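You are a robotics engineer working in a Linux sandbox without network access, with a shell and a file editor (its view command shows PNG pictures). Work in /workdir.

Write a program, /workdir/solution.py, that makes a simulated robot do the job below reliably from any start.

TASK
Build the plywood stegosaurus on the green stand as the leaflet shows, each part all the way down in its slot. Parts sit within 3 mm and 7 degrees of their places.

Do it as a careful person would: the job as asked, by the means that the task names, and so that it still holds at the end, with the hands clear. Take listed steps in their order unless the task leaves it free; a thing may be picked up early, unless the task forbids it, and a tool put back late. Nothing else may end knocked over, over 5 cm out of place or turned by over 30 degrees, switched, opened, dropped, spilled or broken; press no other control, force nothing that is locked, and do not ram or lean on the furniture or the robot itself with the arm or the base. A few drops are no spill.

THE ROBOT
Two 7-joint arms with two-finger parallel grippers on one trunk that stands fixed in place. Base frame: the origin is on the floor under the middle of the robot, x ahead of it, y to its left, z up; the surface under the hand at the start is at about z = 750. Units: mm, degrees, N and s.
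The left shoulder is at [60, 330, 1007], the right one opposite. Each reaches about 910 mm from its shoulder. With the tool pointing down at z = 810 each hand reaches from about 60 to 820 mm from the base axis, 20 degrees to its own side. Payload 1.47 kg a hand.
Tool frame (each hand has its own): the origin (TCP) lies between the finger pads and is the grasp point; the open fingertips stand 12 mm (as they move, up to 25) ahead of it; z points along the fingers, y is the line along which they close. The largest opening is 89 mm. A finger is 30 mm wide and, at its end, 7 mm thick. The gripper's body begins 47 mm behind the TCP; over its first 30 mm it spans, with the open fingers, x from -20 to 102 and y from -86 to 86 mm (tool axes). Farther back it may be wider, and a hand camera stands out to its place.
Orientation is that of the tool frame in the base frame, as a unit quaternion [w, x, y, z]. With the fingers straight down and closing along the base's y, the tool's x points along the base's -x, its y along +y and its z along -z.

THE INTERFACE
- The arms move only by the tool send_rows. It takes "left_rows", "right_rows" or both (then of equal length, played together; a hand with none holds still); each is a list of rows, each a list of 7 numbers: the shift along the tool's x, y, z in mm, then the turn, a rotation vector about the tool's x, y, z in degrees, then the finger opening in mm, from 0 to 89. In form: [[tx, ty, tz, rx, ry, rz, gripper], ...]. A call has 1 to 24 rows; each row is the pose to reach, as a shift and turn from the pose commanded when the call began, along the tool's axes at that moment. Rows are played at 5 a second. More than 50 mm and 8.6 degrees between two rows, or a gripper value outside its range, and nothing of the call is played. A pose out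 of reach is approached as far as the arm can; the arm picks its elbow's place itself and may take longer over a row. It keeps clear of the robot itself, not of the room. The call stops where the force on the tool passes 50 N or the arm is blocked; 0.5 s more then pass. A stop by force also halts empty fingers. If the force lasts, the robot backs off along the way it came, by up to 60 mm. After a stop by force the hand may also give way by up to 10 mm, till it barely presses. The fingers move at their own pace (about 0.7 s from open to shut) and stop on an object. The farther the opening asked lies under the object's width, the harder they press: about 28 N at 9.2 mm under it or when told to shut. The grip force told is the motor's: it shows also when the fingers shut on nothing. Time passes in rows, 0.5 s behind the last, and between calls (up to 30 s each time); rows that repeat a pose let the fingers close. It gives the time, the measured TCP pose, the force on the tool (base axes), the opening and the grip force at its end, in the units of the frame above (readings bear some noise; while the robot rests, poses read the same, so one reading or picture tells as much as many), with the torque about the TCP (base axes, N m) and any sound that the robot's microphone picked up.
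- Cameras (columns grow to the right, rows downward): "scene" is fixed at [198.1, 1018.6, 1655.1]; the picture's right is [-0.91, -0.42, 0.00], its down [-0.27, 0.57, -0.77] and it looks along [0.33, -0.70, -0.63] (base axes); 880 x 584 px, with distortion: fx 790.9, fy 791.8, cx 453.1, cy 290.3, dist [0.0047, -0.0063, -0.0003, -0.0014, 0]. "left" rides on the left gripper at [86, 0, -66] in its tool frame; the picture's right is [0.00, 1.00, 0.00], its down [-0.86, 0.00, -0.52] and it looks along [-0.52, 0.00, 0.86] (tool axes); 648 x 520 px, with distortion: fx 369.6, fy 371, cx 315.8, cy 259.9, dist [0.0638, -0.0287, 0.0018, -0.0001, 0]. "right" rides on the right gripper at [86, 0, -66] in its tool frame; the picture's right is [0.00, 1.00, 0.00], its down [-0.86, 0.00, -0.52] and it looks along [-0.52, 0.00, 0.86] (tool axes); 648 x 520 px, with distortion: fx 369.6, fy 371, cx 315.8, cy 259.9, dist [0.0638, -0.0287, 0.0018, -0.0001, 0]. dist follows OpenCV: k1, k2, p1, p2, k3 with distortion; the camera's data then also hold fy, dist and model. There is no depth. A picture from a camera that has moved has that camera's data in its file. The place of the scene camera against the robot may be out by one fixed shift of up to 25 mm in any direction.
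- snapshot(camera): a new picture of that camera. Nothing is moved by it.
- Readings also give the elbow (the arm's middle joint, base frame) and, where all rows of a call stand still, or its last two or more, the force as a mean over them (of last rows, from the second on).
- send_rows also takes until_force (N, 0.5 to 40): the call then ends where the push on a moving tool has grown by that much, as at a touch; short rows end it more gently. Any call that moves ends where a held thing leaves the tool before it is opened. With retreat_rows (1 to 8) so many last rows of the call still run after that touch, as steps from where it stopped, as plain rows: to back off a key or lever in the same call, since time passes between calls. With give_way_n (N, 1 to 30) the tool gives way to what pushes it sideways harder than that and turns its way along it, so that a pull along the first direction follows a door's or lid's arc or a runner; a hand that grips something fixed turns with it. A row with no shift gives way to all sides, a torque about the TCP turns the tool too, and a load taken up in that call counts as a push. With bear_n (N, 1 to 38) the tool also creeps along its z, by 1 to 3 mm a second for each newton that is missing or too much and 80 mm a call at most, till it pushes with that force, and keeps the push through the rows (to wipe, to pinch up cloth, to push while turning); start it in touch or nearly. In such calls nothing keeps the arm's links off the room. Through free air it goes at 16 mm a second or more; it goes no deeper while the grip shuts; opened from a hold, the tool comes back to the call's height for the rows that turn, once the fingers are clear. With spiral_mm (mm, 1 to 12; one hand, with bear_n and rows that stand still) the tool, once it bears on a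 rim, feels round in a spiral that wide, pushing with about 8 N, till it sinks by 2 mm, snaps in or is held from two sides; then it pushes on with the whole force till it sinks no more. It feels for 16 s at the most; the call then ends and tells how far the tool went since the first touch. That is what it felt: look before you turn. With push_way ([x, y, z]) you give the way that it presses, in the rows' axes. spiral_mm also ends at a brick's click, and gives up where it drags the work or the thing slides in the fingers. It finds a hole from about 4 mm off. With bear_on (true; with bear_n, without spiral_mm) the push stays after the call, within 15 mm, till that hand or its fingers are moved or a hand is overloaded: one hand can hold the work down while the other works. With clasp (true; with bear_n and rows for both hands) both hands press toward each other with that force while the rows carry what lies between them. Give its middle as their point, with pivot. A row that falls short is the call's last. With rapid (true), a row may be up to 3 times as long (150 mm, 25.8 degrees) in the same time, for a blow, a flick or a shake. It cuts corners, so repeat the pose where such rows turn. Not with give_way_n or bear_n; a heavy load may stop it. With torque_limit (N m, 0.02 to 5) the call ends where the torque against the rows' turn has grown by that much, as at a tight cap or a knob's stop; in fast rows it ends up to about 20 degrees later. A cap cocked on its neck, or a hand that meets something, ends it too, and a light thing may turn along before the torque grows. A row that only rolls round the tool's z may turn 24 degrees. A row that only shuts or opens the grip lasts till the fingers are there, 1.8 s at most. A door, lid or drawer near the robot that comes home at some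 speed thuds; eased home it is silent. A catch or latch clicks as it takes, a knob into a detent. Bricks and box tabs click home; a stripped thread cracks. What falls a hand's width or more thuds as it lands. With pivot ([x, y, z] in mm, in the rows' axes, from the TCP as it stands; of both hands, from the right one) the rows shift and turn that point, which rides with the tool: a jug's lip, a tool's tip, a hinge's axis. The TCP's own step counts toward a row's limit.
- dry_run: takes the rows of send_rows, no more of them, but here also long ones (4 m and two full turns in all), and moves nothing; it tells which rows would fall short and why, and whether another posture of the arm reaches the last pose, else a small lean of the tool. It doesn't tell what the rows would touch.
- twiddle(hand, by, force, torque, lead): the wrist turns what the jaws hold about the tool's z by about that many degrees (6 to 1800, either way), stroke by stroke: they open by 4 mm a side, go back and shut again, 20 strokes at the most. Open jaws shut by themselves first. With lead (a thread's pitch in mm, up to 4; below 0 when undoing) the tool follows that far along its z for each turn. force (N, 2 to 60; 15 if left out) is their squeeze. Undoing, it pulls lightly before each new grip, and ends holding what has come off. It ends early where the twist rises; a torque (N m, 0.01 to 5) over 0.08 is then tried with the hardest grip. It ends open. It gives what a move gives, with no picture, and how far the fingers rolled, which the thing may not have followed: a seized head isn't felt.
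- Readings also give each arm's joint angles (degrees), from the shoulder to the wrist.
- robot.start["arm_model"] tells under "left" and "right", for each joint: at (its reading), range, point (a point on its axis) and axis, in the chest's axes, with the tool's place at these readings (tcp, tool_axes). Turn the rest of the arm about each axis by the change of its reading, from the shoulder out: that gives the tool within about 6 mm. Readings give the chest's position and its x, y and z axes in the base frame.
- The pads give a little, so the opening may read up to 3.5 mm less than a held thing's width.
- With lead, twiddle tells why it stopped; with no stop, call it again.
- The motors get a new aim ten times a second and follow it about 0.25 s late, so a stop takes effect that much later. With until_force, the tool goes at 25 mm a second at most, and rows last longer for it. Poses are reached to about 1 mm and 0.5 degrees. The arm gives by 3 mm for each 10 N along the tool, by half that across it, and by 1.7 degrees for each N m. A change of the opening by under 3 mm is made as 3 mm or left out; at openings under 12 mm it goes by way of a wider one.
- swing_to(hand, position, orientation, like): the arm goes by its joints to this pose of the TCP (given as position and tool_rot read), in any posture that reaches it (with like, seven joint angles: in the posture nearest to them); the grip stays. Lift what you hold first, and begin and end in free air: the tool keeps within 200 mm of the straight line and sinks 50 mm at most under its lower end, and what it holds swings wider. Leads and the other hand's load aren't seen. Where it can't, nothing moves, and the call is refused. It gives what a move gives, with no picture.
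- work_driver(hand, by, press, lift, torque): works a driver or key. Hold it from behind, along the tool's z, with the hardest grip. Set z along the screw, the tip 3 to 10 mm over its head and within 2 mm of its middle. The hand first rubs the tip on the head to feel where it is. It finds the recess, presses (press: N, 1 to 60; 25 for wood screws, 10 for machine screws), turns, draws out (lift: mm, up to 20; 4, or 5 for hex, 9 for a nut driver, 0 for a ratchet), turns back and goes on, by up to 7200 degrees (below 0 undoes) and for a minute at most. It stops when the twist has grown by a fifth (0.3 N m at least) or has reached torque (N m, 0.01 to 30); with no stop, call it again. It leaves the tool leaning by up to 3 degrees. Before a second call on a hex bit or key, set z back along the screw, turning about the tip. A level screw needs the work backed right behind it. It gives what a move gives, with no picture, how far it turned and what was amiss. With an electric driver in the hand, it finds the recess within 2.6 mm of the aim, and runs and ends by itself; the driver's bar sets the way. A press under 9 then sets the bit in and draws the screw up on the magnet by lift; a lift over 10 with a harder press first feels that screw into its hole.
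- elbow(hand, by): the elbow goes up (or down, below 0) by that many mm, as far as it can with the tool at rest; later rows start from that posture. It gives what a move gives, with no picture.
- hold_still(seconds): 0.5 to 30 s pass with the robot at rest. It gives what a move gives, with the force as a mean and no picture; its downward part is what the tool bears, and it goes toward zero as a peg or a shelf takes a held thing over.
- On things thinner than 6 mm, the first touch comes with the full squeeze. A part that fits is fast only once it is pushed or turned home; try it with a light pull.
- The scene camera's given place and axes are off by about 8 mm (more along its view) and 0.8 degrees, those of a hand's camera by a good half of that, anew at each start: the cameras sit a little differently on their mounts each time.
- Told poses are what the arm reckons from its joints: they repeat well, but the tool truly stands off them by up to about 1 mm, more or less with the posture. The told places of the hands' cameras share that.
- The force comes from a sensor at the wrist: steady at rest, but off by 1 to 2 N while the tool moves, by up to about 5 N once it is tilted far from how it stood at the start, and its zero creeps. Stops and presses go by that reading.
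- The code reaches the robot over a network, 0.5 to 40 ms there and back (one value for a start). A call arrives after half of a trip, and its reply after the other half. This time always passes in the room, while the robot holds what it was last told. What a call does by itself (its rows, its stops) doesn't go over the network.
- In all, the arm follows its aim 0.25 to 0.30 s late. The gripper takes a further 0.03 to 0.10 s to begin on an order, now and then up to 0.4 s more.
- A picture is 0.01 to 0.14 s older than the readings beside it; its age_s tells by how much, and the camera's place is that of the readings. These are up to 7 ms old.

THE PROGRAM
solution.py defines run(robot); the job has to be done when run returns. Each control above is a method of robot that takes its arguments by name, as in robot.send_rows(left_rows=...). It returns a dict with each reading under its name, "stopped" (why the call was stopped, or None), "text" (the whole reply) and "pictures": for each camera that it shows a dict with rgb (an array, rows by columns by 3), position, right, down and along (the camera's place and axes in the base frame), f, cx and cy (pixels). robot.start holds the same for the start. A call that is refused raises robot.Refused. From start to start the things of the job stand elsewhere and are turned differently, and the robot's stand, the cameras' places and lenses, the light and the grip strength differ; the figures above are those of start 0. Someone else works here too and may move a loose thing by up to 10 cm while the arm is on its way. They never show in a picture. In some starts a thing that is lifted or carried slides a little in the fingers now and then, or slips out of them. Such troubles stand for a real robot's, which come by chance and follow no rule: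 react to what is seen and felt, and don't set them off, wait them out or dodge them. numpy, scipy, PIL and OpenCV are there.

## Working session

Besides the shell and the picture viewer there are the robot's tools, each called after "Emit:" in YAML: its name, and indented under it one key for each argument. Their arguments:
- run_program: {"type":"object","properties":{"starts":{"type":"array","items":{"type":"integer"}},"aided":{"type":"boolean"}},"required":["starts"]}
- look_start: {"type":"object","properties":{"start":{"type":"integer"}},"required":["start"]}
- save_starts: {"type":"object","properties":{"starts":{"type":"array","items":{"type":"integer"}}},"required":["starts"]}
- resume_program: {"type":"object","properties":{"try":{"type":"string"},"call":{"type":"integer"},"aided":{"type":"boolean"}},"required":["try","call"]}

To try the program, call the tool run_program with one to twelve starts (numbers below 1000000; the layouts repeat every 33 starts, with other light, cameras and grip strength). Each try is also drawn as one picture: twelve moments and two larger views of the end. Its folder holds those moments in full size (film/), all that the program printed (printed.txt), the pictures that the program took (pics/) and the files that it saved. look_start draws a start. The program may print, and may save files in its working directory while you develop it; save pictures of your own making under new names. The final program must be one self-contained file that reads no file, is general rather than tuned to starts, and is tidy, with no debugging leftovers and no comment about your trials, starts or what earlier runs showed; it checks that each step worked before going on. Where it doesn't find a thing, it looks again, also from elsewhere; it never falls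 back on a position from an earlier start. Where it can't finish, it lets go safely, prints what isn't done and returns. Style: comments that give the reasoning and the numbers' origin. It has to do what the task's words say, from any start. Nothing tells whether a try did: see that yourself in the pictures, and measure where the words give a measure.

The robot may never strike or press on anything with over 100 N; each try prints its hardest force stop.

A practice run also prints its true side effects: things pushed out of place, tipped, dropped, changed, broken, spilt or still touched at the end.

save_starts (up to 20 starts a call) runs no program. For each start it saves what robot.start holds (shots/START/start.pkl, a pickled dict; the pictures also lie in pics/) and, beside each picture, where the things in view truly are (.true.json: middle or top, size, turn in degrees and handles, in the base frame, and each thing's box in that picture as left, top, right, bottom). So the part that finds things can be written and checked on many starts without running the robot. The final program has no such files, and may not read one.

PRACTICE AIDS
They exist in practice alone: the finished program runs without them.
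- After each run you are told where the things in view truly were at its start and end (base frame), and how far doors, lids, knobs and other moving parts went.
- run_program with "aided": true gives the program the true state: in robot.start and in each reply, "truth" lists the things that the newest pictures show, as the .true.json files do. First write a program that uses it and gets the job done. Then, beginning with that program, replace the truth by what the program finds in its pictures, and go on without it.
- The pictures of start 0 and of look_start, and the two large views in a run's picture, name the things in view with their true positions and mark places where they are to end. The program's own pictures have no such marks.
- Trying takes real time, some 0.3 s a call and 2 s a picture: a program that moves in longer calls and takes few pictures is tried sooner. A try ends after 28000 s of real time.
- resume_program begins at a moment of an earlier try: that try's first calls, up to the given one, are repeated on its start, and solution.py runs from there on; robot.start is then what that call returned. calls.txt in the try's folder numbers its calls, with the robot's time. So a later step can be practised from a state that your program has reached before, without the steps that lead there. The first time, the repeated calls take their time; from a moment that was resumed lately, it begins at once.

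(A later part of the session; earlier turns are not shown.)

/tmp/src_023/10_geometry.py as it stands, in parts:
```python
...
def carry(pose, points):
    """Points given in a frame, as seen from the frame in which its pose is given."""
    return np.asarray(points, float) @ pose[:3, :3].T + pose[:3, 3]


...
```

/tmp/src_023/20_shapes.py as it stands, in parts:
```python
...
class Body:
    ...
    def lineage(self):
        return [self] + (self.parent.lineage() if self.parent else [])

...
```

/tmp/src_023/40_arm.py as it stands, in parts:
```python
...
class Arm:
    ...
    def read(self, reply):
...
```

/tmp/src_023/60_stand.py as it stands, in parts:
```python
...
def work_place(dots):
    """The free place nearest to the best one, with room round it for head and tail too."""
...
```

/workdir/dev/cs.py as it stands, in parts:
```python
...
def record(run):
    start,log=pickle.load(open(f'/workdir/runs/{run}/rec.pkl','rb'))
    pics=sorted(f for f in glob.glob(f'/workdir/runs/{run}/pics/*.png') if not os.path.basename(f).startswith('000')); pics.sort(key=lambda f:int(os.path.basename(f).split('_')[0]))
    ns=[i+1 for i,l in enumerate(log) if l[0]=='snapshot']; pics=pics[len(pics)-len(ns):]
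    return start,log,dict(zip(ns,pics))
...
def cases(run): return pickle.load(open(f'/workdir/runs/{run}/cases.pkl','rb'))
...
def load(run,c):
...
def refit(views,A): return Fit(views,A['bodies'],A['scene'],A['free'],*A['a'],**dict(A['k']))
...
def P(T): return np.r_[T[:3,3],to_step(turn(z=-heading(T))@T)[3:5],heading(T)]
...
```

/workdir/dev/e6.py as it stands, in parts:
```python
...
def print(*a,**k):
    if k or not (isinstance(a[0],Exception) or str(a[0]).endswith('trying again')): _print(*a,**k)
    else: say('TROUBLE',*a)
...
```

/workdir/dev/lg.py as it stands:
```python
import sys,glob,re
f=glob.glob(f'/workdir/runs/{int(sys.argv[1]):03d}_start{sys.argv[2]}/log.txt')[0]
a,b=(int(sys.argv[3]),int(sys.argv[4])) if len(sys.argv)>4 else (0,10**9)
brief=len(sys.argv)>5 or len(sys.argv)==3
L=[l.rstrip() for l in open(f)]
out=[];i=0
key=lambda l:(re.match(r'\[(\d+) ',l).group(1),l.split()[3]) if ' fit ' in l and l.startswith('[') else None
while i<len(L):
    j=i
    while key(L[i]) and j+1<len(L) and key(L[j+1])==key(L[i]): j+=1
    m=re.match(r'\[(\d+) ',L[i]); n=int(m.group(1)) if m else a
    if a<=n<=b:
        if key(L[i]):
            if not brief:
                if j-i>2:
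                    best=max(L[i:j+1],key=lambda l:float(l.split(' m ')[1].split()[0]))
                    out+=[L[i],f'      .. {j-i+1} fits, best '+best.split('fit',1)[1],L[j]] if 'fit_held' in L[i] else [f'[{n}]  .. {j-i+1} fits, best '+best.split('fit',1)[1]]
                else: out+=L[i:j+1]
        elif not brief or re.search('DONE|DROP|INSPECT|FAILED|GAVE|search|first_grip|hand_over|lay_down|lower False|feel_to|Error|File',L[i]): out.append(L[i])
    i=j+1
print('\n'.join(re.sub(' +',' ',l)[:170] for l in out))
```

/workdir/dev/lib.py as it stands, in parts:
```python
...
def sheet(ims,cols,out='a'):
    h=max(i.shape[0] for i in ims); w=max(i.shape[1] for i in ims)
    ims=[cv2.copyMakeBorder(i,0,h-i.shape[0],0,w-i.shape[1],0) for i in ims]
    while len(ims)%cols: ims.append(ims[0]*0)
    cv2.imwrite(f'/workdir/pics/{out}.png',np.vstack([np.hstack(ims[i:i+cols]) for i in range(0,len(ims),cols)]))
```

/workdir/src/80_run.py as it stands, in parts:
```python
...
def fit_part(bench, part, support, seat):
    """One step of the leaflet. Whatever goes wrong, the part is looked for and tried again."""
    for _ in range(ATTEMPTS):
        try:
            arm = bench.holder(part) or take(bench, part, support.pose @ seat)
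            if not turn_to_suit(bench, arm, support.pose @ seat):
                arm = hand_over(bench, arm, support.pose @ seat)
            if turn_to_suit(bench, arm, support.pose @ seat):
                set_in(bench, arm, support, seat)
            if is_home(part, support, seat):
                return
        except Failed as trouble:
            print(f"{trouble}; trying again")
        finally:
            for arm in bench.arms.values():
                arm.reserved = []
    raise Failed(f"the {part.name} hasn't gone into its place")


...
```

Emit:
run_program:
  starts: [15,16,17,18,19,20,21,22,23,24]

```text
start 15: the program ran to its end; ended at 1294 s after 981 calls; force stops 0; side effects: none; picture: runs/023_start15/film.png
truly, at the start (base frame, mm): model stand middle [529.0, 124.0, 760.0], turned -87.0 degrees; hind leg frame middle [716.0, 493.0, 815.0], turned 1.0 degrees; foreleg frame middle [718.0, 413.0, 808.0], turned 1.0 degrees; short rib middle [535.0, 368.0, 787.0], turned 1.0 degrees; small back plate middle [482.0, -239.0, 779.0], turned -66.0 degrees; small back plate middle [560.0, -292.0, 779.0], turned -66.0 degrees; plain rib middle [624.0, 491.0, 790.0], turned 1.0 degrees; long rib middle [717.0, 453.0, 796.0], turned 1.0 degrees; large back plate middle [514.0, -312.0, 784.0], turned -66.0 degrees; large back plate middle [573.0, -198.0, 784.0], turned -66.0 degrees; plain rib middle [719.0, 373.0, 790.0], turned 1.0 degrees; short rib middle [625.0, 451.0, 787.0], turned 1.0 degrees; small back plate middle [527.0, -219.0, 779.0], turned -66.0 degrees; small back plate middle [606.0, -271.0, 779.0], turned -66.0 degrees; wide bone ring middle [534.0, 408.0, 777.0], turned 1.0 degrees; wide bone ring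 middle [627.0, 371.0, 777.0], turned 1.0 degrees
truly, at the end (base frame, mm): model stand middle [448.0, 31.0, 760.0], turned -87.0 degrees; hind leg frame middle [444.0, 115.0, 817.0], turned 3.0 degrees; foreleg frame middle [452.0, -53.0, 810.0], turned 3.0 degrees; short rib middle [451.0, -24.0, 851.0], turned 2.0 degrees; small back plate middle [431.0, 87.0, 886.0], turned -87.0 degrees; small back plate middle [459.0, 88.0, 886.0], turned -87.0 degrees; plain rib middle [447.0, 59.0, 856.0], turned 3.0 degrees; long rib middle [448.0, 31.0, 853.0], turned 3.0 degrees; large back plate middle [434.0, 31.0, 894.0], turned -87.0 degrees; large back plate middle [462.0, 32.0, 894.0], turned -87.0 degrees; plain rib middle [449.0, 3.0, 853.0], turned 3.0 degrees; short rib middle [445.0, 87.0, 859.0], turned 3.0 degrees; small back plate middle [437.0, -25.0, 878.0], turned -86.0 degrees; small back plate middle [465.0, -24.0, 878.0], turned -90.0 degrees; wide bone ring middle [443.0, 147.0, 849.0], turned 2.0 degrees; wide bone ring middle [454.0, -83.0, 829.0], turned 3.0 degrees
The stegosaurus is built.
real 1751 cpu 187

start 16: the program ran to its end; ended at 1358 s after 995 calls; force stops 0; side effects: none; picture: runs/023_start16/film.png
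truly, at the start (base frame, mm): model stand middle [480.0, 88.0, 760.0], turned -108.0 degrees; hind leg frame middle [652.0, 538.0, 815.0], turned 3.0 degrees; foreleg frame middle [656.0, 459.0, 808.0], turned 3.0 degrees; short rib middle [475.0, 409.0, 787.0], turned 3.0 degrees; small back plate middle [518.0, -126.0, 779.0], turned -95.0 degrees; small back plate middle [561.0, -209.0, 779.0], turned -95.0 degrees; plain rib middle [560.0, 534.0, 790.0], turned 3.0 degrees; long rib middle [654.0, 498.0, 796.0], turned 3.0 degrees; large back plate middle [511.0, -206.0, 784.0], turned -95.0 degrees; large back plate middle [617.0, -134.0, 784.0], turned -95.0 degrees; plain rib middle [658.0, 419.0, 790.0], turned 3.0 degrees; short rib middle [562.0, 494.0, 787.0], turned 3.0 degrees; small back plate middle [567.0, -130.0, 779.0], turned -95.0 degrees; small back plate middle [611.0, -213.0, 779.0], turned -95.0 degrees; wide bone ring middle [473.0, 449.0, 777.0], turned 3.0 degrees; wide bone ring middle [567.0, 414.0, 777.0], turned 3.0 degrees
truly, at the end (base frame, mm): model stand middle [390.0, 128.0, 760.0], turned -91.0 degrees; hind leg frame middle [391.0, 212.0, 817.0], turned -1.0 degrees; foreleg frame middle [388.0, 44.0, 810.0], turned -1.0 degrees; short rib middle [388.0, 72.0, 851.0], turned -1.0 degrees; small back plate middle [377.0, 184.0, 886.0], turned -91.0 degrees; small back plate middle [405.0, 184.0, 886.0], turned -91.0 degrees; plain rib middle [391.0, 156.0, 856.0], turned -2.0 degrees; long rib middle [390.0, 128.0, 853.0], turned -3.0 degrees; large back plate middle [376.0, 129.0, 894.0], turned -92.0 degrees; large back plate middle [404.0, 127.0, 894.0], turned -93.0 degrees; plain rib middle [389.0, 100.0, 853.0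], turned -1.0 degrees; short rib middle [391.0, 184.0, 859.0], turned -1.0 degrees; small back plate middle [374.0, 72.0, 878.0], turned -91.0 degrees; small back plate middle [403.0, 72.0, 878.0], turned -91.0 degrees; wide bone ring middle [392.0, 244.0, 849.0], turned -1.0 degrees; wide bone ring middle [388.0, 14.0, 829.0], turned -1.0 degrees
The stegosaurus is built.
real 1801 cpu 191

start 17: the program ran to its end; ended at 1340 s after 981 calls; force stops 0; side effects: none; picture: runs/023_start17/film.png
truly, at the start (base frame, mm): model stand middle [530.0, 22.0, 760.0], turned -142.0 degrees; hind leg frame middle [739.0, 484.0, 815.0], turned 4.0 degrees; foreleg frame middle [744.0, 405.0, 808.0], turned 4.0 degrees; short rib middle [563.0, 353.0, 787.0], turned 4.0 degrees; small back plate middle [600.0, -222.0, 779.0], turned -86.0 degrees; small back plate middle [655.0, -299.0, 779.0], turned -86.0 degrees; plain rib middle [647.0, 479.0, 790.0], turned 4.0 degrees; long rib middle [742.0, 445.0, 796.0], turned 4.0 degrees; large back plate middle [605.0, -302.0, 784.0], turned -86.0 degrees; large back plate middle [700.0, -215.0, 784.0], turned -86.0 degrees; plain rib middle [747.0, 365.0, 790.0], turned 4.0 degrees; short rib middle [650.0, 439.0, 787.0], turned 4.0 degrees; small back plate middle [650.0, -219.0, 779.0], turned -86.0 degrees; small back plate middle [705.0, -295.0, 779.0], turned -86.0 degrees; wide bone ring middle [561.0, 393.0, 777.0], turned 4.0 degrees; wide bone ring middle [655.0, 359.0, 777.0], turned 4.0 degrees
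truly, at the end (base frame, mm): model stand middle [436.0, 37.0, 760.0], turned -87.0 degrees; hind leg frame middle [432.0, 121.0, 817.0], turned 3.0 degrees; foreleg frame middle [441.0, -47.0, 810.0], turned 3.0 degrees; short rib middle [439.0, -19.0, 851.0], turned 2.0 degrees; small back plate middle [420.0, 92.0, 886.0], turned -87.0 degrees; small back plate middle [448.0, 94.0, 886.0], turned -87.0 degrees; plain rib middle [435.0, 65.0, 856.0], turned 3.0 degrees; long rib middle [436.0, 37.0, 853.0], turned 1.0 degrees; large back plate middle [422.0, 37.0, 894.0], turned -89.0 degrees; large back plate middle [450.0, 37.0, 894.0], turned -87.0 degrees; plain rib middle [438.0, 9.0, 853.0], turned 3.0 degrees; short rib middle [434.0, 93.0, 859.0], turned 3.0 degrees; small back plate middle [425.0, -19.0, 878.0], turned -88.0 degrees; small back plate middle [453.0, -19.0, 878.0], turned -86.0 degrees; wide bone ring middle [431.0, 153.0, 849.0], turned 3.0 degrees; wide bone ring middle [442.0, -77.0, 829.0], turned 3.0 degrees
The stegosaurus is built.
real 1773 cpu 181

start 18: the program ran to its end; ended at 1500 s after 1067 calls; force stops 0; side effects: none; picture: runs/023_start18/film.png
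truly, at the start (base frame, mm): model stand middle [642.0, 249.0, 760.0], turned -109.0 degrees; hind leg frame middle [800.0, 574.0, 815.0], turned -2.0 degrees; foreleg frame middle [798.0, 494.0, 808.0], turned -2.0 degrees; short rib middle [613.0, 460.0, 787.0], turned -2.0 degrees; small back plate middle [624.0, -140.0, 779.0], turned -67.0 degrees; small back plate middle [701.0, -195.0, 779.0], turned -67.0 degrees; plain rib middle [708.0, 577.0, 790.0], turned -2.0 degrees; long rib middle [799.0, 534.0, 796.0], turned -2.0 degrees; large back plate middle [655.0, -214.0, 784.0], turned -67.0 degrees; large back plate middle [716.0, -102.0, 784.0], turned -67.0 degrees; plain rib middle [796.0, 454.0, 790.0], turned -2.0 degrees; short rib middle [707.0, 537.0, 787.0], turned -2.0 degrees; small back plate middle [670.0, -121.0, 779.0], turned -67.0 degrees; small back plate middle [747.0, -175.0, 779.0], turned -67.0 degrees; wide bone ring middle [614.0, 500.0, 777.0], turned -2.0 degrees; wide bone ring middle [704.0, 457.0, 777.0], turned -2.0 degrees
truly, at the end (base frame, mm): model stand middle [439.0, 30.0, 760.0], turned -93.0 degrees; hind leg frame middle [444.0, 114.0, 817.0], turned -3.0 degrees; foreleg frame middle [434.0, -54.0, 810.0], turned -4.0 degrees; short rib middle [435.0, -26.0, 851.0], turned -3.0 degrees; small back plate middle [428.0, 87.0, 886.0], turned -93.0 degrees; small back plate middle [456.0, 85.0, 886.0], turned -93.0 degrees; plain rib middle [440.0, 58.0, 856.0], turned -3.0 degrees; long rib middle [439.0, 30.0, 853.0], turned -3.0 degrees; large back plate middle [425.0, 31.0, 894.0], turned -93.0 degrees; large back plate middle [453.0, 30.0, 894.0], turned -93.0 degrees; plain rib middle [437.0, 2.0,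 853.0], turned -3.0 degrees; short rib middle [442.0, 86.0, 859.0], turned -3.0 degrees; small back plate middle [421.0, -25.0, 878.0], turned -94.0 degrees; small back plate middle [449.0, -27.0, 878.0], turned -92.0 degrees; wide bone ring middle [445.0, 146.0, 849.0], turned -4.0 degrees; wide bone ring middle [432.0, -83.0, 829.0], turned 177.0 degrees
The stegosaurus is built.
real 1936 cpu 202

start 19: the program ran to its end; ended at 1478 s after 1031 calls; force stops 0; side effects: none; picture: runs/023_start19/film.png
truly, at the start (base frame, mm): model stand middle [538.0, 115.0, 760.0], turned 79.0 degrees; hind leg frame middle [689.0, 492.0, 815.0], turned 0.0 degrees; foreleg frame middle [689.0, 412.0, 808.0], turned 0.0 degrees; short rib middle [505.0, 372.0, 787.0], turned 0.0 degrees; small back plate middle [583.0, -221.0, 779.0], turned -82.0 degrees; small back plate middle [644.0, -294.0, 779.0], turned -82.0 degrees; plain rib middle [597.0, 492.0, 790.0], turned 0.0 degrees; long rib middle [689.0, 452.0, 796.0], turned 0.0 degrees; large back plate middle [594.0, -301.0, 784.0], turned -82.0 degrees; large back plate middle [682.0, -208.0, 784.0], turned -82.0 degrees; plain rib middle [689.0, 372.0, 790.0], turned 0.0 degrees; short rib middle [597.0, 452.0, 787.0], turned 0.0 degrees; small back plate middle [633.0, -215.0, 779.0], turned -82.0 degrees; small back plate middle [693.0, -287.0, 779.0], turned -82.0 degrees; wide bone ring middle [505.0, 412.0, 777.0], turned 0.0 degrees; wide bone ring middle [597.0, 372.0, 777.0], turned 0.0 degrees
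truly, at the end (base frame, mm): model stand middle [443.0, 80.0, 760.0], turned -91.0 degrees; hind leg frame middle [444.0, 164.0, 817.0], turned 0.0 degrees; foreleg frame middle [442.0, -4.0, 810.0], turned -1.0 degrees; short rib middle [443.0, 24.0, 851.0], turned -1.0 degrees; small back plate middle [430.0, 135.0, 886.0], turned -89.0 degrees; small back plate middle [458.0, 136.0, 886.0], turned -89.0 degrees; plain rib middle [443.0, 108.0, 856.0], turned 0.0 degrees; long rib middle [443.0, 80.0, 853.0], turned -1.0 degrees; large back plate middle [429.0, 81.0, 894.0], turned -91.0 degrees; large back plate middle [457.0, 80.0, 894.0], turned -91.0 degrees; plain rib middle [443.0, 52.0, 853.0], turned -1.0 degrees; short rib middle [444.0, 136.0, 859.0], turned 2.0 degrees; small back plate middle [429.0, 25.0, 878.0], turned -91.0 degrees; small back plate middle [457.0, 24.0, 878.0], turned -92.0 degrees; wide bone ring middle [444.0, 196.0, 849.0], turned -1.0 degrees; wide bone ring middle [442.0, -34.0, 829.0], turned -1.0 degrees
The stegosaurus is built.
real 1848 cpu 188

start 20: the program ran to its end; ended at 1784 s after 1297 calls; force stops 0; side effects: none; picture: runs/023_start20/film.png
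truly, at the start (base frame, mm): model stand middle [494.0, 143.0, 760.0], turned 59.0 degrees; hind leg frame middle [681.0, 466.0, 815.0], turned -4.0 degrees; foreleg frame middle [676.0, 386.0, 808.0], turned -4.0 degrees; short rib middle [490.0, 358.0, 787.0], turned -4.0 degrees; small back plate middle [567.0, -272.0, 779.0], turned -58.0 degrees; small back plate middle [652.0, -314.0, 779.0], turned -58.0 degrees; plain rib middle [589.0, 472.0, 790.0], turned -4.0 degrees; long rib middle [678.0, 426.0, 796.0], turned -4.0 degrees; large back plate middle [609.0, -340.0, 784.0], turned -58.0 degrees; large back plate middle [652.0, -219.0, 784.0], turned -58.0 degrees; plain rib middle [673.0, 346.0, 790.0], turned -4.0 degrees; short rib middle [587.0, 432.0, 787.0], turned -4.0 degrees; small back plate middle [610.0, -245.0, 779.0], turned -58.0 degrees; small back plate middle [694.0, -287.0, 779.0], turned -58.0 degrees; wide bone ring middle [492.0, 398.0, 777.0], turned -4.0 degrees; wide bone ring middle [581.0, 352.0, 777.0], turned -4.0 degrees
truly, at the end (base frame, mm): model stand middle [460.0, 36.0, 760.0], turned -91.0 degrees; hind leg frame middle [460.0, 121.0, 817.0], turned -1.0 degrees; foreleg frame middle [458.0, -48.0, 810.0], turned -1.0 degrees; short rib middle [459.0, -20.0, 851.0], turned 0.0 degrees; small back plate middle [446.0, 93.0, 886.0], turned -91.0 degrees; small back plate middle [474.0, 92.0, 886.0], turned -91.0 degrees; plain rib middle [460.0, 65.0, 856.0], turned -1.0 degrees; long rib middle [459.0, 36.0, 853.0], turned 0.0 degrees; large back plate middle [446.0, 36.0, 894.0], turned -89.0 degrees; large back plate middle [474.0, 36.0, 894.0], turned -90.0 degrees; plain rib middle [459.0, 8.0, 853.0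], turned -1.0 degrees; short rib middle [460.0, 93.0, 859.0], turned -1.0 degrees; small back plate middle [445.0, -19.0, 878.0], turned -91.0 degrees; small back plate middle [473.0, -20.0, 878.0], turned -90.0 degrees; wide bone ring middle [461.0, 152.0, 849.0], turned -1.0 degrees; wide bone ring middle [458.0, -77.0, 829.0], turned -1.0 degrees
The stegosaurus is built.
real 2181 cpu 263

start 21: the program ran to its end; ended at 183 s after 95 calls; force stops 0; side effects: none; picture: runs/023_start21/film.png
truly, at the start (base frame, mm): model stand middle [566.0, 3.0, 760.0], turned 124.0 degrees; hind leg frame middle [749.0, 466.0, 815.0], turned -3.0 degrees; foreleg frame middle [745.0, 386.0, 808.0], turned -3.0 degrees; short rib middle [559.0, 354.0, 787.0], turned -3.0 degrees; small back plate middle [625.0, -234.0, 779.0], turned -84.0 degrees; small back plate middle [684.0, -308.0, 779.0], turned -84.0 degrees; plain rib middle [657.0, 470.0, 790.0], turned -3.0 degrees; long rib middle [747.0, 426.0, 796.0], turned -3.0 degrees; large back plate middle [634.0, -313.0, 784.0], turned -84.0 degrees; large back plate middle [725.0, -223.0, 784.0], turned -84.0 degrees; plain rib middle [743.0, 346.0, 790.0], turned -3.0 degrees; short rib middle [655.0, 430.0, 787.0], turned -3.0 degrees; small back plate middle [675.0, -228.0, 779.0], turned -84.0 degrees; small back plate middle [733.0, -302.0, 779.0], turned -84.0 degrees; wide bone ring middle [561.0, 394.0, 777.0], turned -3.0 degrees; wide bone ring middle [651.0, 350.0, 777.0], turned -3.0 degrees
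truly, at the end (base frame, mm): model stand middle [356.0, 95.0, 760.0], turned -91.0 degrees; hind leg frame middle [749.0, 466.0, 815.0], turned -3.0 degrees; foreleg frame middle [745.0, 386.0, 808.0], turned -3.0 degrees; short rib middle [559.0, 354.0, 787.0], turned -3.0 degrees; small back plate middle [625.0, -234.0, 779.0], turned -84.0 degrees; small back plate middle [684.0, -308.0, 779.0], turned -84.0 degrees; plain rib middle [657.0, 470.0, 790.0], turned -3.0 degrees; long rib middle [747.0, 426.0, 796.0], turned -3.0 degrees; large back plate middle [634.0, -313.0, 784.0], turned -84.0 degrees; large back plate middle [725.0, -223.0, 784.0], turned -84.0 degrees; plain rib middle [743.0, 346.0, 790.0], turned -3.0 degrees; short rib middle [655.0, 430.0, 787.0], turned -3.0 degrees; small back plate middle [675.0, -228.0, 779.0], turned -84.0 degrees; small back plate middle [733.0, -302.0, 779.0], turned -84.0 degrees; wide bone ring middle [561.0, 394.0, 777.0], turned -3.0 degrees; wide bone ring middle [651.0, 350.0, 777.0], turned -3.0 degrees
Not in place: hind leg, foreleg, backbone, long rib, plain rib, plain rib, short rib, short rib, wide ring, wide ring, narrow ring, spikes, spikes, large plate, large plate, small plate, small plate, small plate, small plate, skull
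real 227 cpu 28

start 22: the program ran to its end; ended at 1894 s after 1340 calls; force stops 0; side effects: none; picture: runs/023_start22/film.png
truly, at the start (base frame, mm): model stand middle [492.0, 183.0, 760.0], turned 173.0 degrees; hind leg frame middle [728.0, 537.0, 815.0], turned -1.0 degrees; foreleg frame middle [727.0, 457.0, 808.0], turned -1.0 degrees; short rib middle [542.0, 419.0, 787.0], turned -1.0 degrees; small back plate middle [577.0, -176.0, 779.0], turned -111.0 degrees; small back plate middle [595.0, -269.0, 779.0], turned -111.0 degrees; plain rib middle [636.0, 538.0, 790.0], turned -1.0 degrees; long rib middle [727.0, 497.0, 796.0], turned -1.0 degrees; large back plate middle [548.0, -251.0, 784.0], turned -111.0 degrees; large back plate middle [670.0, -212.0, 784.0], turned -111.0 degrees; plain rib middle [726.0, 417.0, 790.0], turned -1.0 degrees; short rib middle [635.0, 498.0, 787.0], turned -1.0 degrees; small back plate middle [624.0, -194.0, 779.0], turned -111.0 degrees; small back plate middle [641.0, -287.0, 779.0], turned -111.0 degrees; wide bone ring middle [543.0, 459.0, 777.0], turned -1.0 degrees; wide bone ring middle [634.0, 418.0, 777.0], turned -1.0 degrees
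truly, at the end (base frame, mm): model stand middle [437.0, 48.0, 760.0], turned -92.0 degrees; hind leg frame middle [439.0, 132.0, 817.0], turned -2.0 degrees; foreleg frame middle [434.0, -36.0, 810.0], turned -2.0 degrees; short rib middle [435.0, -8.0, 851.0], turned 1.0 degrees; small back plate middle [425.0, 105.0, 886.0], turned -91.0 degrees; small back plate middle [453.0, 104.0, 886.0], turned -91.0 degrees; plain rib middle [438.0, 77.0, 856.0], turned -2.0 degrees; long rib middle [437.0, 49.0, 853.0], turned 0.0 degrees; large back plate middle [423.0, 49.0, 894.0], turned -90.0 degrees; large back plate middle [451.0, 49.0, 894.0], turned -92.0 degrees; plain rib middle [436.0, 21.0, 853.0], turned -2.0 degrees; short rib middle [439.0, 104.0, 859.0], turned -1.0 degrees; small back plate middle [421.0, -8.0, 878.0], turned -90.0 degrees; small back plate middle [449.0, -7.0, 878.0], turned -90.0 degrees; wide bone ring middle [441.0, 165.0, 849.0], turned -2.0 degrees; wide bone ring middle [434.0, -66.0, 829.0], turned -2.0 degrees
The stegosaurus is built.
real 2339 cpu 259

start 23: the program ran to its end; ended at 1570 s after 1108 calls; force stops 0; side effects: none; picture: runs/023_start23/film.png
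truly, at the start (base frame, mm): model stand middle [544.0, 214.0, 760.0], turned -177.0 degrees; hind leg frame middle [722.0, 583.0, 815.0], turned 4.0 degrees; foreleg frame middle [728.0, 503.0, 808.0], turned 4.0 degrees; short rib middle [547.0, 451.0, 787.0], turned 4.0 degrees; small back plate middle [572.0, -155.0, 779.0], turned -69.0 degrees; small back plate middle [647.0, -212.0, 779.0], turned -69.0 degrees; plain rib middle [631.0, 577.0, 790.0], turned 4.0 degrees; long rib middle [725.0, 543.0, 796.0], turned 4.0 degrees; large back plate middle [601.0, -230.0, 784.0], turned -69.0 degrees; large back plate middle [665.0, -119.0, 784.0], turned -69.0 degrees; plain rib middle [730.0, 463.0, 790.0], turned 4.0 degrees; short rib middle [633.0, 537.0, 787.0], turned 4.0 degrees; small back plate middle [619.0, -137.0, 779.0], turned -69.0 degrees; small back plate middle [694.0, -194.0, 779.0], turned -69.0 degrees; wide bone ring middle [544.0, 491.0, 777.0], turned 4.0 degrees; wide bone ring middle [638.0, 457.0, 777.0], turned 4.0 degrees
truly, at the end (base frame, mm): model stand middle [441.0, 80.0, 760.0], turned -89.0 degrees; hind leg frame middle [439.0, 164.0, 817.0], turned 1.0 degrees; foreleg frame middle [444.0, -4.0, 810.0], turned 1.0 degrees; short rib middle [443.0, 24.0, 851.0], turned 2.0 degrees; small back plate middle [427.0, 136.0, 886.0], turned -88.0 degrees; small back plate middle [454.0, 136.0, 886.0], turned -88.0 degrees; plain rib middle [441.0, 109.0, 856.0], turned 1.0 degrees; long rib middle [442.0, 80.0, 853.0], turned 0.0 degrees; large back plate middle [427.0, 81.0, 894.0], turned -91.0 degrees; large back plate middle [456.0, 80.0, 894.0], turned -88.0 degrees; plain rib middle [442.0, 52.0, 853.0], turned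 2.0 degrees; short rib middle [440.0, 136.0, 859.0], turned 2.0 degrees; small back plate middle [430.0, 24.0, 878.0], turned -88.0 degrees; small back plate middle [457.0, 25.0, 878.0], turned -88.0 degrees; wide bone ring middle [439.0, 196.0, 849.0], turned 2.0 degrees; wide bone ring middle [445.0, -33.0, 829.0], turned 1.0 degrees
The stegosaurus is built.
real 2015 cpu 200

start 24: the program ran to its end; ended at 1347 s after 972 calls; force stops 0; side effects: none; picture: runs/023_start24/film.png
truly, at the start (base frame, mm): model stand middle [491.0, 106.0, 760.0], turned -43.0 degrees; hind leg frame middle [666.0, 526.0, 815.0], turned 3.0 degrees; foreleg frame middle [671.0, 446.0, 808.0], turned 3.0 degrees; short rib middle [489.0, 395.0, 787.0], turned 3.0 degrees; small back plate middle [585.0, -146.0, 779.0], turned -87.0 degrees; small back plate middle [639.0, -223.0, 779.0], turned -87.0 degrees; plain rib middle [574.0, 520.0, 790.0], turned 3.0 degrees; long rib middle [669.0, 486.0, 796.0], turned 3.0 degrees; large back plate middle [589.0, -226.0, 784.0], turned -87.0 degrees; large back plate middle [685.0, -141.0, 784.0], turned -87.0 degrees; plain rib middle [673.0, 406.0, 790.0], turned 3.0 degrees; short rib middle [577.0, 481.0, 787.0], turned 3.0 degrees; small back plate middle [635.0, -143.0, 779.0], turned -87.0 degrees; small back plate middle [689.0, -221.0, 779.0], turned -87.0 degrees; wide bone ring middle [487.0, 435.0, 777.0], turned 3.0 degrees; wide bone ring middle [581.0, 401.0, 777.0], turned 3.0 degrees
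truly, at the end (base frame, mm): model stand middle [412.0, 47.0, 760.0], turned -90.0 degrees; hind leg frame middle [412.0, 131.0, 817.0], turned 0.0 degrees; foreleg frame middle [411.0, -37.0, 810.0], turned 0.0 degrees; short rib middle [411.0, -9.0, 851.0], turned 0.0 degrees; small back plate middle [398.0, 103.0, 886.0], turned -90.0 degrees; small back plate middle [426.0, 102.0, 886.0], turned -91.0 degrees; plain rib middle [411.0, 74.0, 856.0], turned 0.0 degrees; long rib middle [412.0, 46.0, 853.0], turned 0.0 degrees; large back plate middle [398.0, 46.0, 894.0], turned -90.0 degrees; large back plate middle [426.0, 46.0, 894.0], turned -90.0 degrees; plain rib middle [411.0, 19.0, 853.0], turned 0.0 degrees; short rib middle [412.0, 103.0, 859.0], turned -1.0 degrees; small back plate middle [397.0, -10.0, 878.0], turned -90.0 degrees; small back plate middle [426.0, -9.0, 878.0], turned -90.0 degrees; wide bone ring middle [412.0, 162.0, 849.0], turned 0.0 degrees; wide bone ring middle [411.0, -67.0, 829.0], turned 0.0 degrees
The stegosaurus is built.
real 1802 cpu 182
```

```bash
cd /workdir && cp -r src /tmp/src_023; for s in 15 16 17 18 19 20 21 22 23 24; do echo "== $s"; grep -E "TROUBLE|PECK|NOTHOME|legs off|wriggle|hand_over|lay_down|INSPECT|feel_to|Error" runs/023_start$s/log.txt | sed 's/  */ /g; s/cpu.*//; s/; trying again//' | cut -c1-190 | awk '{ if ($0 ~ /INSPECT/) {m=0;a=0; for(i=4;i<=NF;i++){split($i,x,"/"); if(x[1]>m)m=x[1]; if(x[2]>a)a=x[2]} print "INSPECT max",m,a} else print }' | sed 's/ [0-9]*s\]/]/' | tr '\n' ';'; echo; done
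```

```text
== 15
[128] feel_to short 1.4630405823546122 [-0.4 0.1 -0.3];[225] legs off 2.1 0.4;[477] PECK wide ring True 3.5 ['-0.7', '0.3'];[719] PECK large plate True 3.5 ['0.9', '-0.7'];INSPECT max 1.3 3.6;
== 16
[242] legs off 2.1 1.3;[519] feel_to short 1.5856383491657011 [ 0.1 -0.4 0.3];INSPECT max 1.2 3.9;
== 17
[236] legs off 1.7 -0.1;[409] PECK short rib True 3.5 ['8.3', '-0.6'];[670] feel_to short 1.396379221200482 [ 0. 0. -0.2];[832] feel_to short 1.4555458261610899 [ 0.9 0.2 -0.1];INSPECT max 1.4 3.7;
== 18
[264] legs off 1.7 -0.0;[499] TROUBLE the wide ring slipped out of the fingers;[558] hand_over right 4.9 ;INSPECT max 1.3 3.8;
== 19
[286] legs off 1.8 1.3;INSPECT max 1.3 3.9;
== 20
[185] TROUBLE the hind leg slipped out of the fingers;[277] PECK foreleg True 3.5 ['2.4', '-0.1'];[302] feel_to short 1.8030830328718128 [-0.5 0. -0.5];[316] legs off 1.6 -1.0;[525] PECK short rib True 3.5 ['-0.9', '0.9'];[792] TROUBLE the large plate slipped out of the fingers;[980] TROUBLE the small plate isn't where it should be;[1079] feel_to short 1.3165642426259563 [-1. -0.4 -0.7];[1091] lay_down ;[1091] hand_over FAILED the small plate can't be handed over as it is held;[1091] TROUBLE the small plate can't be handed over as it is held;[1132] hand_over FAILED the small plate slipped out of the fingers;[1132] TROUBLE the small plate slipped out of the fingers;[1162] feel_to short 1.250947567299879 [-0.2 -0.2 -0.6];[1190] hand_over right 5.3 ;INSPECT max 1.3 3.6;
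== 21
[93] TROUBLE the stand can't be brought into reach of both hands;
== 22
[303] legs off 1.2 -0.7;[465] TROUBLE the short rib has slid too far in the fingers;[474] lay_down ;[474] hand_over FAILED the short rib can't be handed over as it is held;[474] TROUBLE the short rib can't be handed over as it is held;[533] hand_over right 5.2 ;[535] TROUBLE the short rib slipped out of the fingers;[584] lay_down ;[584] hand_over FAILED the short rib can't be handed over as it is held;[584] TROUBLE the short rib can't be handed over as it is held;[584] TROUBLE the short rib hasn't gone into its place;INSPECT max 922.9 120.1;[634] feel_to short 1.522998253947223 [ 0.2 0.2 -0.1];[646] lay_down ;[646] hand_over FAILED the short rib can't be handed over as it is held;[646] TROUBLE the short rib can't be handed over as it is held;[684] hand_over FAILED the short rib slipped out of the fingers;[684] TROUBLE the short rib slipped out of the fingers;[744] hand_over left 5.2 ;[824] feel_to short 1.444353439626977 [0.5 0.1 0.1];[885] PECK wide ring True 3.5 ['-1.5', '-0.5'];INSPECT max 1.3 3.9;
== 23
[269] PECK foreleg True 3.5 ['3.2', '4.6', '0.9'];[309] legs off 1.2 1.2;[317] PECK backbone True 3.5 ['-1.0', '1.1', '0.8'];[322] PECK backbone True 3.5 ['1.4', '-0.6'];[411] PECK plain rib True 3.5 ['-0.1', '-0.3'];[816] PECK large plate True 3.5 ['-0.3', '0.2'];[1054] feel_to short 1.4491525100740903 [ 0.9 -1.2 -0.5];[1060] hand_over left 15.5 ;INSPECT max 1.3 4.0;
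== 24
[225] legs off 1.5 1.1;[938] PECK skull True 3.5 ['-0.1', '2.4', '0.5'];INSPECT max 1.5 3.7;
```

```bash
cd /workdir && cat src/60_stand*; tail -12 runs/023_start21/log.txt | cut -c1-150
```

```text
# ----------------------------------------------------------------------------------------------
# Bringing the stand into reach. Each rack is in reach of one arm only, so the stand has to be where
# both can work on it: crosswise in front of the robot. At 110 mm it is too wide to grip; it is pushed.
# ----------------------------------------------------------------------------------------------

WORK_X, WORK_Y, WORK_HEADING = 440.0, 30.0, -90.0
NEAREST_X = 300.0  # the table's edge is at 280 at the most
RUN_UP = 12.0


def stand_pushes():
    """Each push as the hand's pose in the stand's frame and the stand's motion per mm.

    The open fingers touch at two points 96 mm apart, so the stand keeps square with the hand.
    That holds for straight pushes, and for turns about a point 170 mm from its middle.
    """
    hand = shift(z=4 + finger_lead(WIDE_OPEN)) @ DOWN
    for half in (0, 180):
        side, end = turn(z=half + 90), turn(z=half)
        for slant in (0, 20, -20):
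            yield side @ shift(x=-70) @ hand, np.r_[(side @ turn(z=slant))[:2, 0], 0]
        yield end @ shift(x=-143) @ hand, np.r_[end[:2, 0], 0]
        for way in (1, -1):
            yield side @ shift(-70, -52 * way) @ hand, np.r_[side[:2, 0], way * np.degrees(1 / 170)]


def pushed(motion, length):
    """Where the stand gets to, in its own frame, after that many mm."""
    angle = motion[2] * length
    chord = length * np.sinc(angle / 360)
    return turn(z=angle / 2) @ shift(*(motion[:2] * chord)) @ turn(z=angle / 2)


def stand_room(pose, dots):
    """The distance from the stand's rim (a box with corners of radius 30) to the nearest dot."""
    out = np.maximum(np.abs(carry(inverse(pose), dots)[:, :2]) - (105, 25), 0)
    return np.linalg.norm(out, axis=1).min() - 30


def work_place(dots):
    """The free place nearest to the best one, with room round it for head and tail too."""
    def demerit(offset):
        pose = shift(WORK_X + offset[0], WORK_Y + offset[1], TABLE) @ turn(z=WORK_HEADING)
        room = min(stand_room(pose @ shift(x), dots) for x in (-100, 0, 40))
        return np.hypot(*offset) + 10 * max(40 - room, 0), pose
    return min(map(demerit, itertools.product(range(-60, 61, 20), range(-60, 101, 20))),
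               key=lambda result: result[0])[1]


def plan_push(bench, stand, goal, others):
    """The first push of a short series that takes the stand to the goal: the arm and its poses.

    A best-first search; a push is checked only when its turn comes, as checking is the slow part.
    """
    dots = np.vstack([carry(body.pose, body.dots) for body in others])
    dots = dots[dots[:, 2] < TABLE + 60]
    spaces = [Space(arm, others).opened(WIDE_OPEN) for arm in bench.arms.values()]
    rim, ends = bench.stand.slabs[0].corners(), [(-135, 0, 0), (135, 0, 0)]
    pushes = list(itertools.product(stand_pushes(), (12, 25, 50, 90, 140, 200)))

    def remaining(pose):
        return (np.linalg.norm(pose[:2, 3] - goal[:2, 3])
                + 2.5 * abs(wrap(heading(pose) - heading(goal))))

    def carry_out(pose, hand, motion, length):
        way = [pose @ pushed(motion, mm) for mm in np.linspace(0, length, length // 25 + 2)]
        least = min(stand_room(pose, dots) - 2, 10)
        if any(stand_room(at, dots) < least or carry(at, rim)[:, 0].min() < NEAREST_X for at in way):
            return None
        nearer = sorted(spaces, key=lambda space: np.linalg.norm(space.arm.chain.shoulder - (pose @ hand)[:3, 3]))
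        for space, half in itertools.product(nearer, (0, 180)):
            poses = [at @ turn(z=half) for at in [pose @ hand @ shift(x=RUN_UP)] + [at @ hand for at in way]]
            joints = None
            for at in [shift(z=60) @ poses[0]] + poses:
                joints = space.arm.chain.solve(at, joints) if space.to_things(at) > 3.5 else None
                if joints is None:
                    break
            else:
                return space.arm, poses
        return None

    queue, seen, order = [(0, 0, 0, stand, None, None)], set(), itertools.count(1)
    while queue and len(seen) < 600:
        _, _, spent, pose, push, first = heapq.heappop(queue)
        after = pose @ pushed(push[0][1], push[1]) if push else pose
        cell = (*np.rint(after[:2, 3] / 15), round(heading(after) / 5))
        step = cell not in seen and (push is None or carry_out(pose, *push[0], push[1]))
        if not step:
            continue
        seen.add(cell)
        first = first or (push and step)
        if push and remaining(after) < 18:
            return first
        for (hand, motion), length in pushes:
            cost = spent + 45 + remaining(after @ pushed(motion, length))
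            heapq.heappush(queue, (cost, next(order), spent + 45, after, ((hand, motion), length), first))
    return None


def sight_stand(bench, arms, slack):
    """Look where the stand is now, with the first of these arms that gets a view of it."""
    rim = carry(bench.stand.pose, [(x, y, 20) for x, y in bench.stand.slabs[0].outline])
    choices = [(away, bearing, elevation, 180) for away, elevation in ((330, 70), (400, 80))
               for bearing in (0, 60, -60, 120, -120)]
    views = (bench.look_at(arm, rim, choices) for arm in arms)
    return bench.check(bench.stand, next(filter(None, views), None), slack)


def bring_stand(bench):
    """Push, look and plan anew, till the stand is within 22 mm and 6 degrees of the work place."""
    stand = bench.stand
    for _ in range(20):
        others = [body for body in bench.obstacles if stand not in body.lineage()]
        goal = work_place(np.vstack([carry(body.pose, body.dots) for body in others]))
        apart, askew = distance(stand.pose, goal)
        if apart < 22 and askew < 6:
            return
        push = plan_push(bench, stand.pose, goal, others)
        if push is None:
            break
        arm, poses = push
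        bench.go(arm.other, resting_pose(arm.other))
        bench.go(arm, shift(z=60) @ poses[0])
        # The hand rises as it pushes: pads that bear down on the stand's side wedge it to the table.
        if arm.move(poses[0], until_force=8):
            rises = np.linspace(0, 8, len(poses) - 1)
            arm.move(*(shift(z=rise) @ pose for rise, pose in zip(rises, poses[1:])), until_force=30)
            reached = arm.pose @ inverse(poses[1]) @ stand.pose
            stand.put(shift(*reached[:2, 3], TABLE) @ turn(z=heading(reached)))
            arm.move(arm.pose @ inverse(poses[1]) @ poses[0])
        arm.move(shift(z=60) @ arm.pose)
        sight_stand(bench, (arm, arm.other), slack=10)
    raise Failed("the stand can't be brought into reach of both hands")
[41 66s]     fit seek 5 skull [ 527.01 -191.78  749.95   -0.69   -0.04  -90.98] m 0.88 n288
[41 66s]     fit seek 5 skull [ 527.22 -196.35  772.78  175.27    0.37  -91.14] m 0.72 n287
[41 66s]     fit seek 5 skull [ 526.8  -210.4   749.57    1.17   -0.93   89.48] m 0.40 n258
[41 66s]     fit seek 5 skull [ 527.12 -213.54  770.5  -179.53   -0.01   89.7 ] m 0.37 n299
[41 66s]     fit seek 5 skull [ 527.3  -206.63  748.63   -0.32   -4.66   90.48] m 0.33 n262
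[41 66s]     fit seek 5 skull [ 526.93 -210.01  748.87    0.74  -18.99   89.67] m 0.38 n273
[41 66s]     fit search 5 small plate [-0.02 -0.04  0.05  0.05 -0.   -0.14] m 0.88 n122
[41 66s]   search skull [ 527.01 -191.78  749.95   -0.69   -0.04  -90.98] n [ 1.   -0.02 -0.01] mid [ 526.96 -203.07  761.96] cpu 7.8
[81 161s]     fit check 1 stand [-1.84 -1.07 -0.    0.    0.    0.15] m 0.96 n251
[93 180s]     fit check 1 stand [-1.63 -1.04 -0.    0.   -0.    0.12] m 0.96 n254
[93 180s] TROUBLE the stand can't be brought into reach of both hands
```

```bash
cd /workdir && cat > /tmp/t.py <<'E'
exec(open('/workdir/dev/cs.py').read())
run='023_start21'
for c in cases(run):
    if c['who']=='check' and c['args']['bodies'][0]==('stand',):
        b,views,A=load(run,c); refit(views,A); others=[x for x in b.obstacles if b.stand not in x.lineage()]
        g=work_place(np.vstack([carry(x.pose,x.dots) for x in others])); print(c['n'],P(b.stand.pose)[[0,1,5]],'goal',g[:2,3])
print([ (n,P(r.pose)[[0,1,5]]) for n,r in b.racks.items()])
st,log,_=record(run); print([ (i+1,l[2].get('stopped')) for i,l in enumerate(log) if not isinstance(l[2],str) and l[2].get('stopped')])
E
OMP_NUM_THREADS=1 python3 /tmp/t.py; python3 dev/lg.py 23 22 455 750 | grep -v "fit check\|fit update\|direct_grip.*None" | cut -c1-150 | head -60
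```

```text
55 [508.34 -62.53 154.22] goal [440.  30.]
68 [ 482.4   125.31 -138.24] goal [440.  30.]
81 [357.77 183.75 -90.76] goal [440.  30.]
93 [355.71  95.75 -90.53] goal [440.  30.]
[('bone rack', array([653.32, 411.61,  -2.53])), ('plate rack', array([ 659.81, -269.94,  -83.65])), ('holder', array([736.11,  79.28, -90.04]))]
[]
[459 654s] pick gap 5.2 cpu 0.9
[465 668s] fit fit_held 1 short rib [ 4.37 -0.02 1.77 0.01 0.64 0.01] m 0.11 n48
 .. 47 fits, best fit_held 1 short rib [-5.08 -0.06 -5.44 0.1 10.57 0.01] m 0.80 n51
[465 668s] fit fit_held 1 short rib [ 0.07 -0.01 0.16 0.01 -0.08 0. ] m 0.80 n63
[465 668s] set_in FAILED the short rib has slid too far in the fingers
[465 668s] TROUBLE the short rib has slid too far in the fingers; trying again
[470 678s] fit fit_held 1 short rib [ 0.26 -0.02 -0.75 0.01 0.42 -0.01] m 0.62 n26
[474 691s] lay_down cpu 0.8
[474 691s] hand_over FAILED the short rib can't be handed over as it is held
[474 691s] TROUBLE the short rib can't be handed over as it is held; trying again
[499 723s] fit seek 5 short rib [464.36 264.52 752.64 -90.03 -0. -91.17] m 0.97 n471
[499 723s] fit seek 5 short rib [464.36 264.51 752.64 90.03 -0. 88.86] m 0.97 n471
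[499 723s] fit seek 5 short rib [464.36 264.54 752.65 -90.05 -0. -91.21] m 0.97 n471
[499 723s] search short rib [464.36 264.52 752.64 -90.03 -0. -91.17] n [-0. -0. -1.] mid [493.55 263.93 752.63] cpu 7.6
[499 723s] first_grip left [-16.92 2.2 35.3 ] z[0. 1. 0.] x[-0.87 -0. 0.5 ] w66 lean 0 cpu 1.9
[504 739s] fit recheck 1 short rib [ 0. -0.18 0.05 0.15 0. 0.09] m 0.93 n281
[509 744s] pick gap 65.2 cpu 0.2
[512 747s] fit fit_held 1 short rib [-0.46 -0.54 0.38 -0.05 0.02 0.21] m 0.94 n215
[520 763s] fit fit_held 2 short rib [ 0.19 0.18 -0.08 0.02 0.03 -0.16] m 0.94 n238
[525 766s] fit fit_held 2 short rib [-0.23 -0.21 0.14 -0.11 0.18 0.15] m 0.94 n170
[533 776s] hand_over right 5.2 cpu 2.5
[535 779s] set_in FAILED the short rib slipped out of the fingers
[535 779s] TROUBLE the short rib slipped out of the fingers; trying again
[561] .. 4 fits, best seek 5 short rib [597.82 -63.53 752.59 -89.92 0.03 0.88] m 0.94 n467
[561 811s] fit search 5 small plate [ 0.06 0.01 0. -0.06 0. -0.02] m 0.72 n38
[561 811s] search short rib [597.84 -63.53 752.58 -89.9 0.03 0.92] n [-0. 0. -1.] mid [597.37 -34.33 752.63] cpu 8.5
[561 811s] first_grip right [-0. 2.2 28.4] z[0. 1. 0.] x[-0. -0. 1.] w52 lean 0 cpu 1.9
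[569 833s] fit recheck 1 short rib [ 0.37 -0.04 0.16 0.16 0.01 -0.05] m 0.94 n276
[574 838s] pick gap 52.0 cpu 0.3
[578 843s] fit fit_held 1 short rib [ 0.38 -0.17 -0.16 0.02 -0.33 -0.33] m 0.86 n173
[584 857s] lay_down cpu 1.0
[584 857s] hand_over FAILED the short rib can't be handed over as it is held
[584 857s] TROUBLE the short rib can't be handed over as it is held; trying again
[584 857s] GAVE UP the short rib hasn't gone into its place
[584 857s] TROUBLE the short rib hasn't gone into its place
[603 881s] fit inspect 4 backbone [-0.16 0.11 -0.42 -0.07 -0.18 0.08] m 0.90 n616
[603 881s] INSPECT 0.1/0.0 0.4/0.1 0.1/0.1 0.2/0.3 0.6/0.1 0.4/0.3 922.9/120.1 59.7/90.0 129.6/90.0 31.8/90.0 56.0/90.0 173.5/90.0 122.5/90.0 99.3/90.
[603 881s] STEP short rib
[626 913s] fit seek 5 short rib [ 480.24 -320.38 752.68 -90.1 -0.15 179.86] m 0.97 n496
[626 913s] fit search 5 large plate [ 0.07 -0.03 0.01 -0.03 -0. -0.22] m 0.80 n168
[626 913s] search short rib [ 480.24 -320.38 752.68 -90.1 -0.15 179.86] n [-0. 0. -1.] mid [ 480.17 -349.58 752.63] cpu 6.7
[626 913s] first_grip right [-0. 2.2 28.4] z[0. 1. 0.] x[-0. -0. 1.] w52 lean 0 cpu 1.8
[631 926s] fit recheck 1 short rib [ 0.02 0.02 -0.26 0.44 -0.02 0.16] m 0.91 n275
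[634 929s] feel_to short 1.522998253947223 [ 0.2 0.2 -0.1]
[636 932s] pick gap 52.0 cpu 0.1
[642 940s] fit fit_held 1 short rib [ 0.32 0.26 0.12 -0.4 -0.14 0.21] m 0.91 n175
[646 951s] lay_down cpu 0.1
[646 951s] hand_over FAILED the short rib can't be handed over as it is held
[646 951s] TROUBLE the short rib can't be handed over as it is held; trying again
[672 982s] fit seek 5 short rib [ 451.32 -359.36 752.42 -89.93 -0.02 -90.17] m 0.96 n492
[672 982s] fit seek 5 short rib [ 451.31 -359.35 752.42 -89.92 -0.02 -90.21] m 0.96 n492
[672 982s] fit seek 5 short rib [ 451.32 -359.38 752.42 89.93 0.02 89.87] m 0.96 n492
[672 982s] fit search 5 large plate [ 0.03 0.05 0.02 0.05 -0. -0.05] m 0.79 n167
[672 982s] search short rib [ 451.32 -359.36 752.42 -89.93 -0.02 -90.17] n [ 0. -0. -1.] mid [ 480.52 -359.45 752.46] cpu 7.2
[672 982s] first_grip right [-0. 2.2 25.4] z[0. 1. 0.] x[-0. -0. 1.] w52 lean 0 cpu 1.8
[677 996s] fit recheck 1 short rib [ 0.47 -0.14 0.19 0.22 -0.09 -0.1 ] m 0.93 n274
[682 1002s] pick gap 52.0 cpu 0.2
[684 1004s] hand_over FAILED the short rib slipped out of the fingers
[684 1004s] TROUBLE the short rib slipped out of the fingers; trying again
[710] .. 4 fits, best seek 5 short rib [ 367.59 -358.15 752.41 -89.87 -0.02 -102.79] m 0.97 n575
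```

```bash
cd /workdir && ls runs/023_start23/film | tr '\n' ' '; cat > dev/ends.py <<'E'
"""ends RUN : the last inspection views of each start, side by side"""
exec(open('/workdir/dev/cs.py').read())
ims=[]
for run in sorted(glob.glob(f'/workdir/runs/{int(sys.argv[1]):03d}_start*')):
    run=os.path.basename(run)
    if len(sys.argv)>2 and run.split('start')[1] not in sys.argv[2:]: continue
    f=sorted(glob.glob(f'/workdir/runs/{run}/pics/*.png'),key=lambda f:int(os.path.basename(f).split('_')[0]))[-4:]
    for k in (0,2):
        im=cv2.imread(f[k])[::-1,::-1][150:470,60:600].copy(); im=cv2.resize(im,None,fx=.72,fy=.72,interpolation=cv2.INTER_AREA); cv2.putText(im,run[4:],(5,20),0,.6,(0,255,255),2); ims.append(im)
sheet(ims,4)
E
python3 dev/ends.py 23 15 16 17 18 19 20 22 23
```

```text
00_0s.png 01_66s.png 02_107s.png 03_180s.png 04_252s.png 05_388s.png 06_532s.png 07_774s.png 08_906s.png 09_1115s.png 10_1303s.png 11_1570s.png 
```

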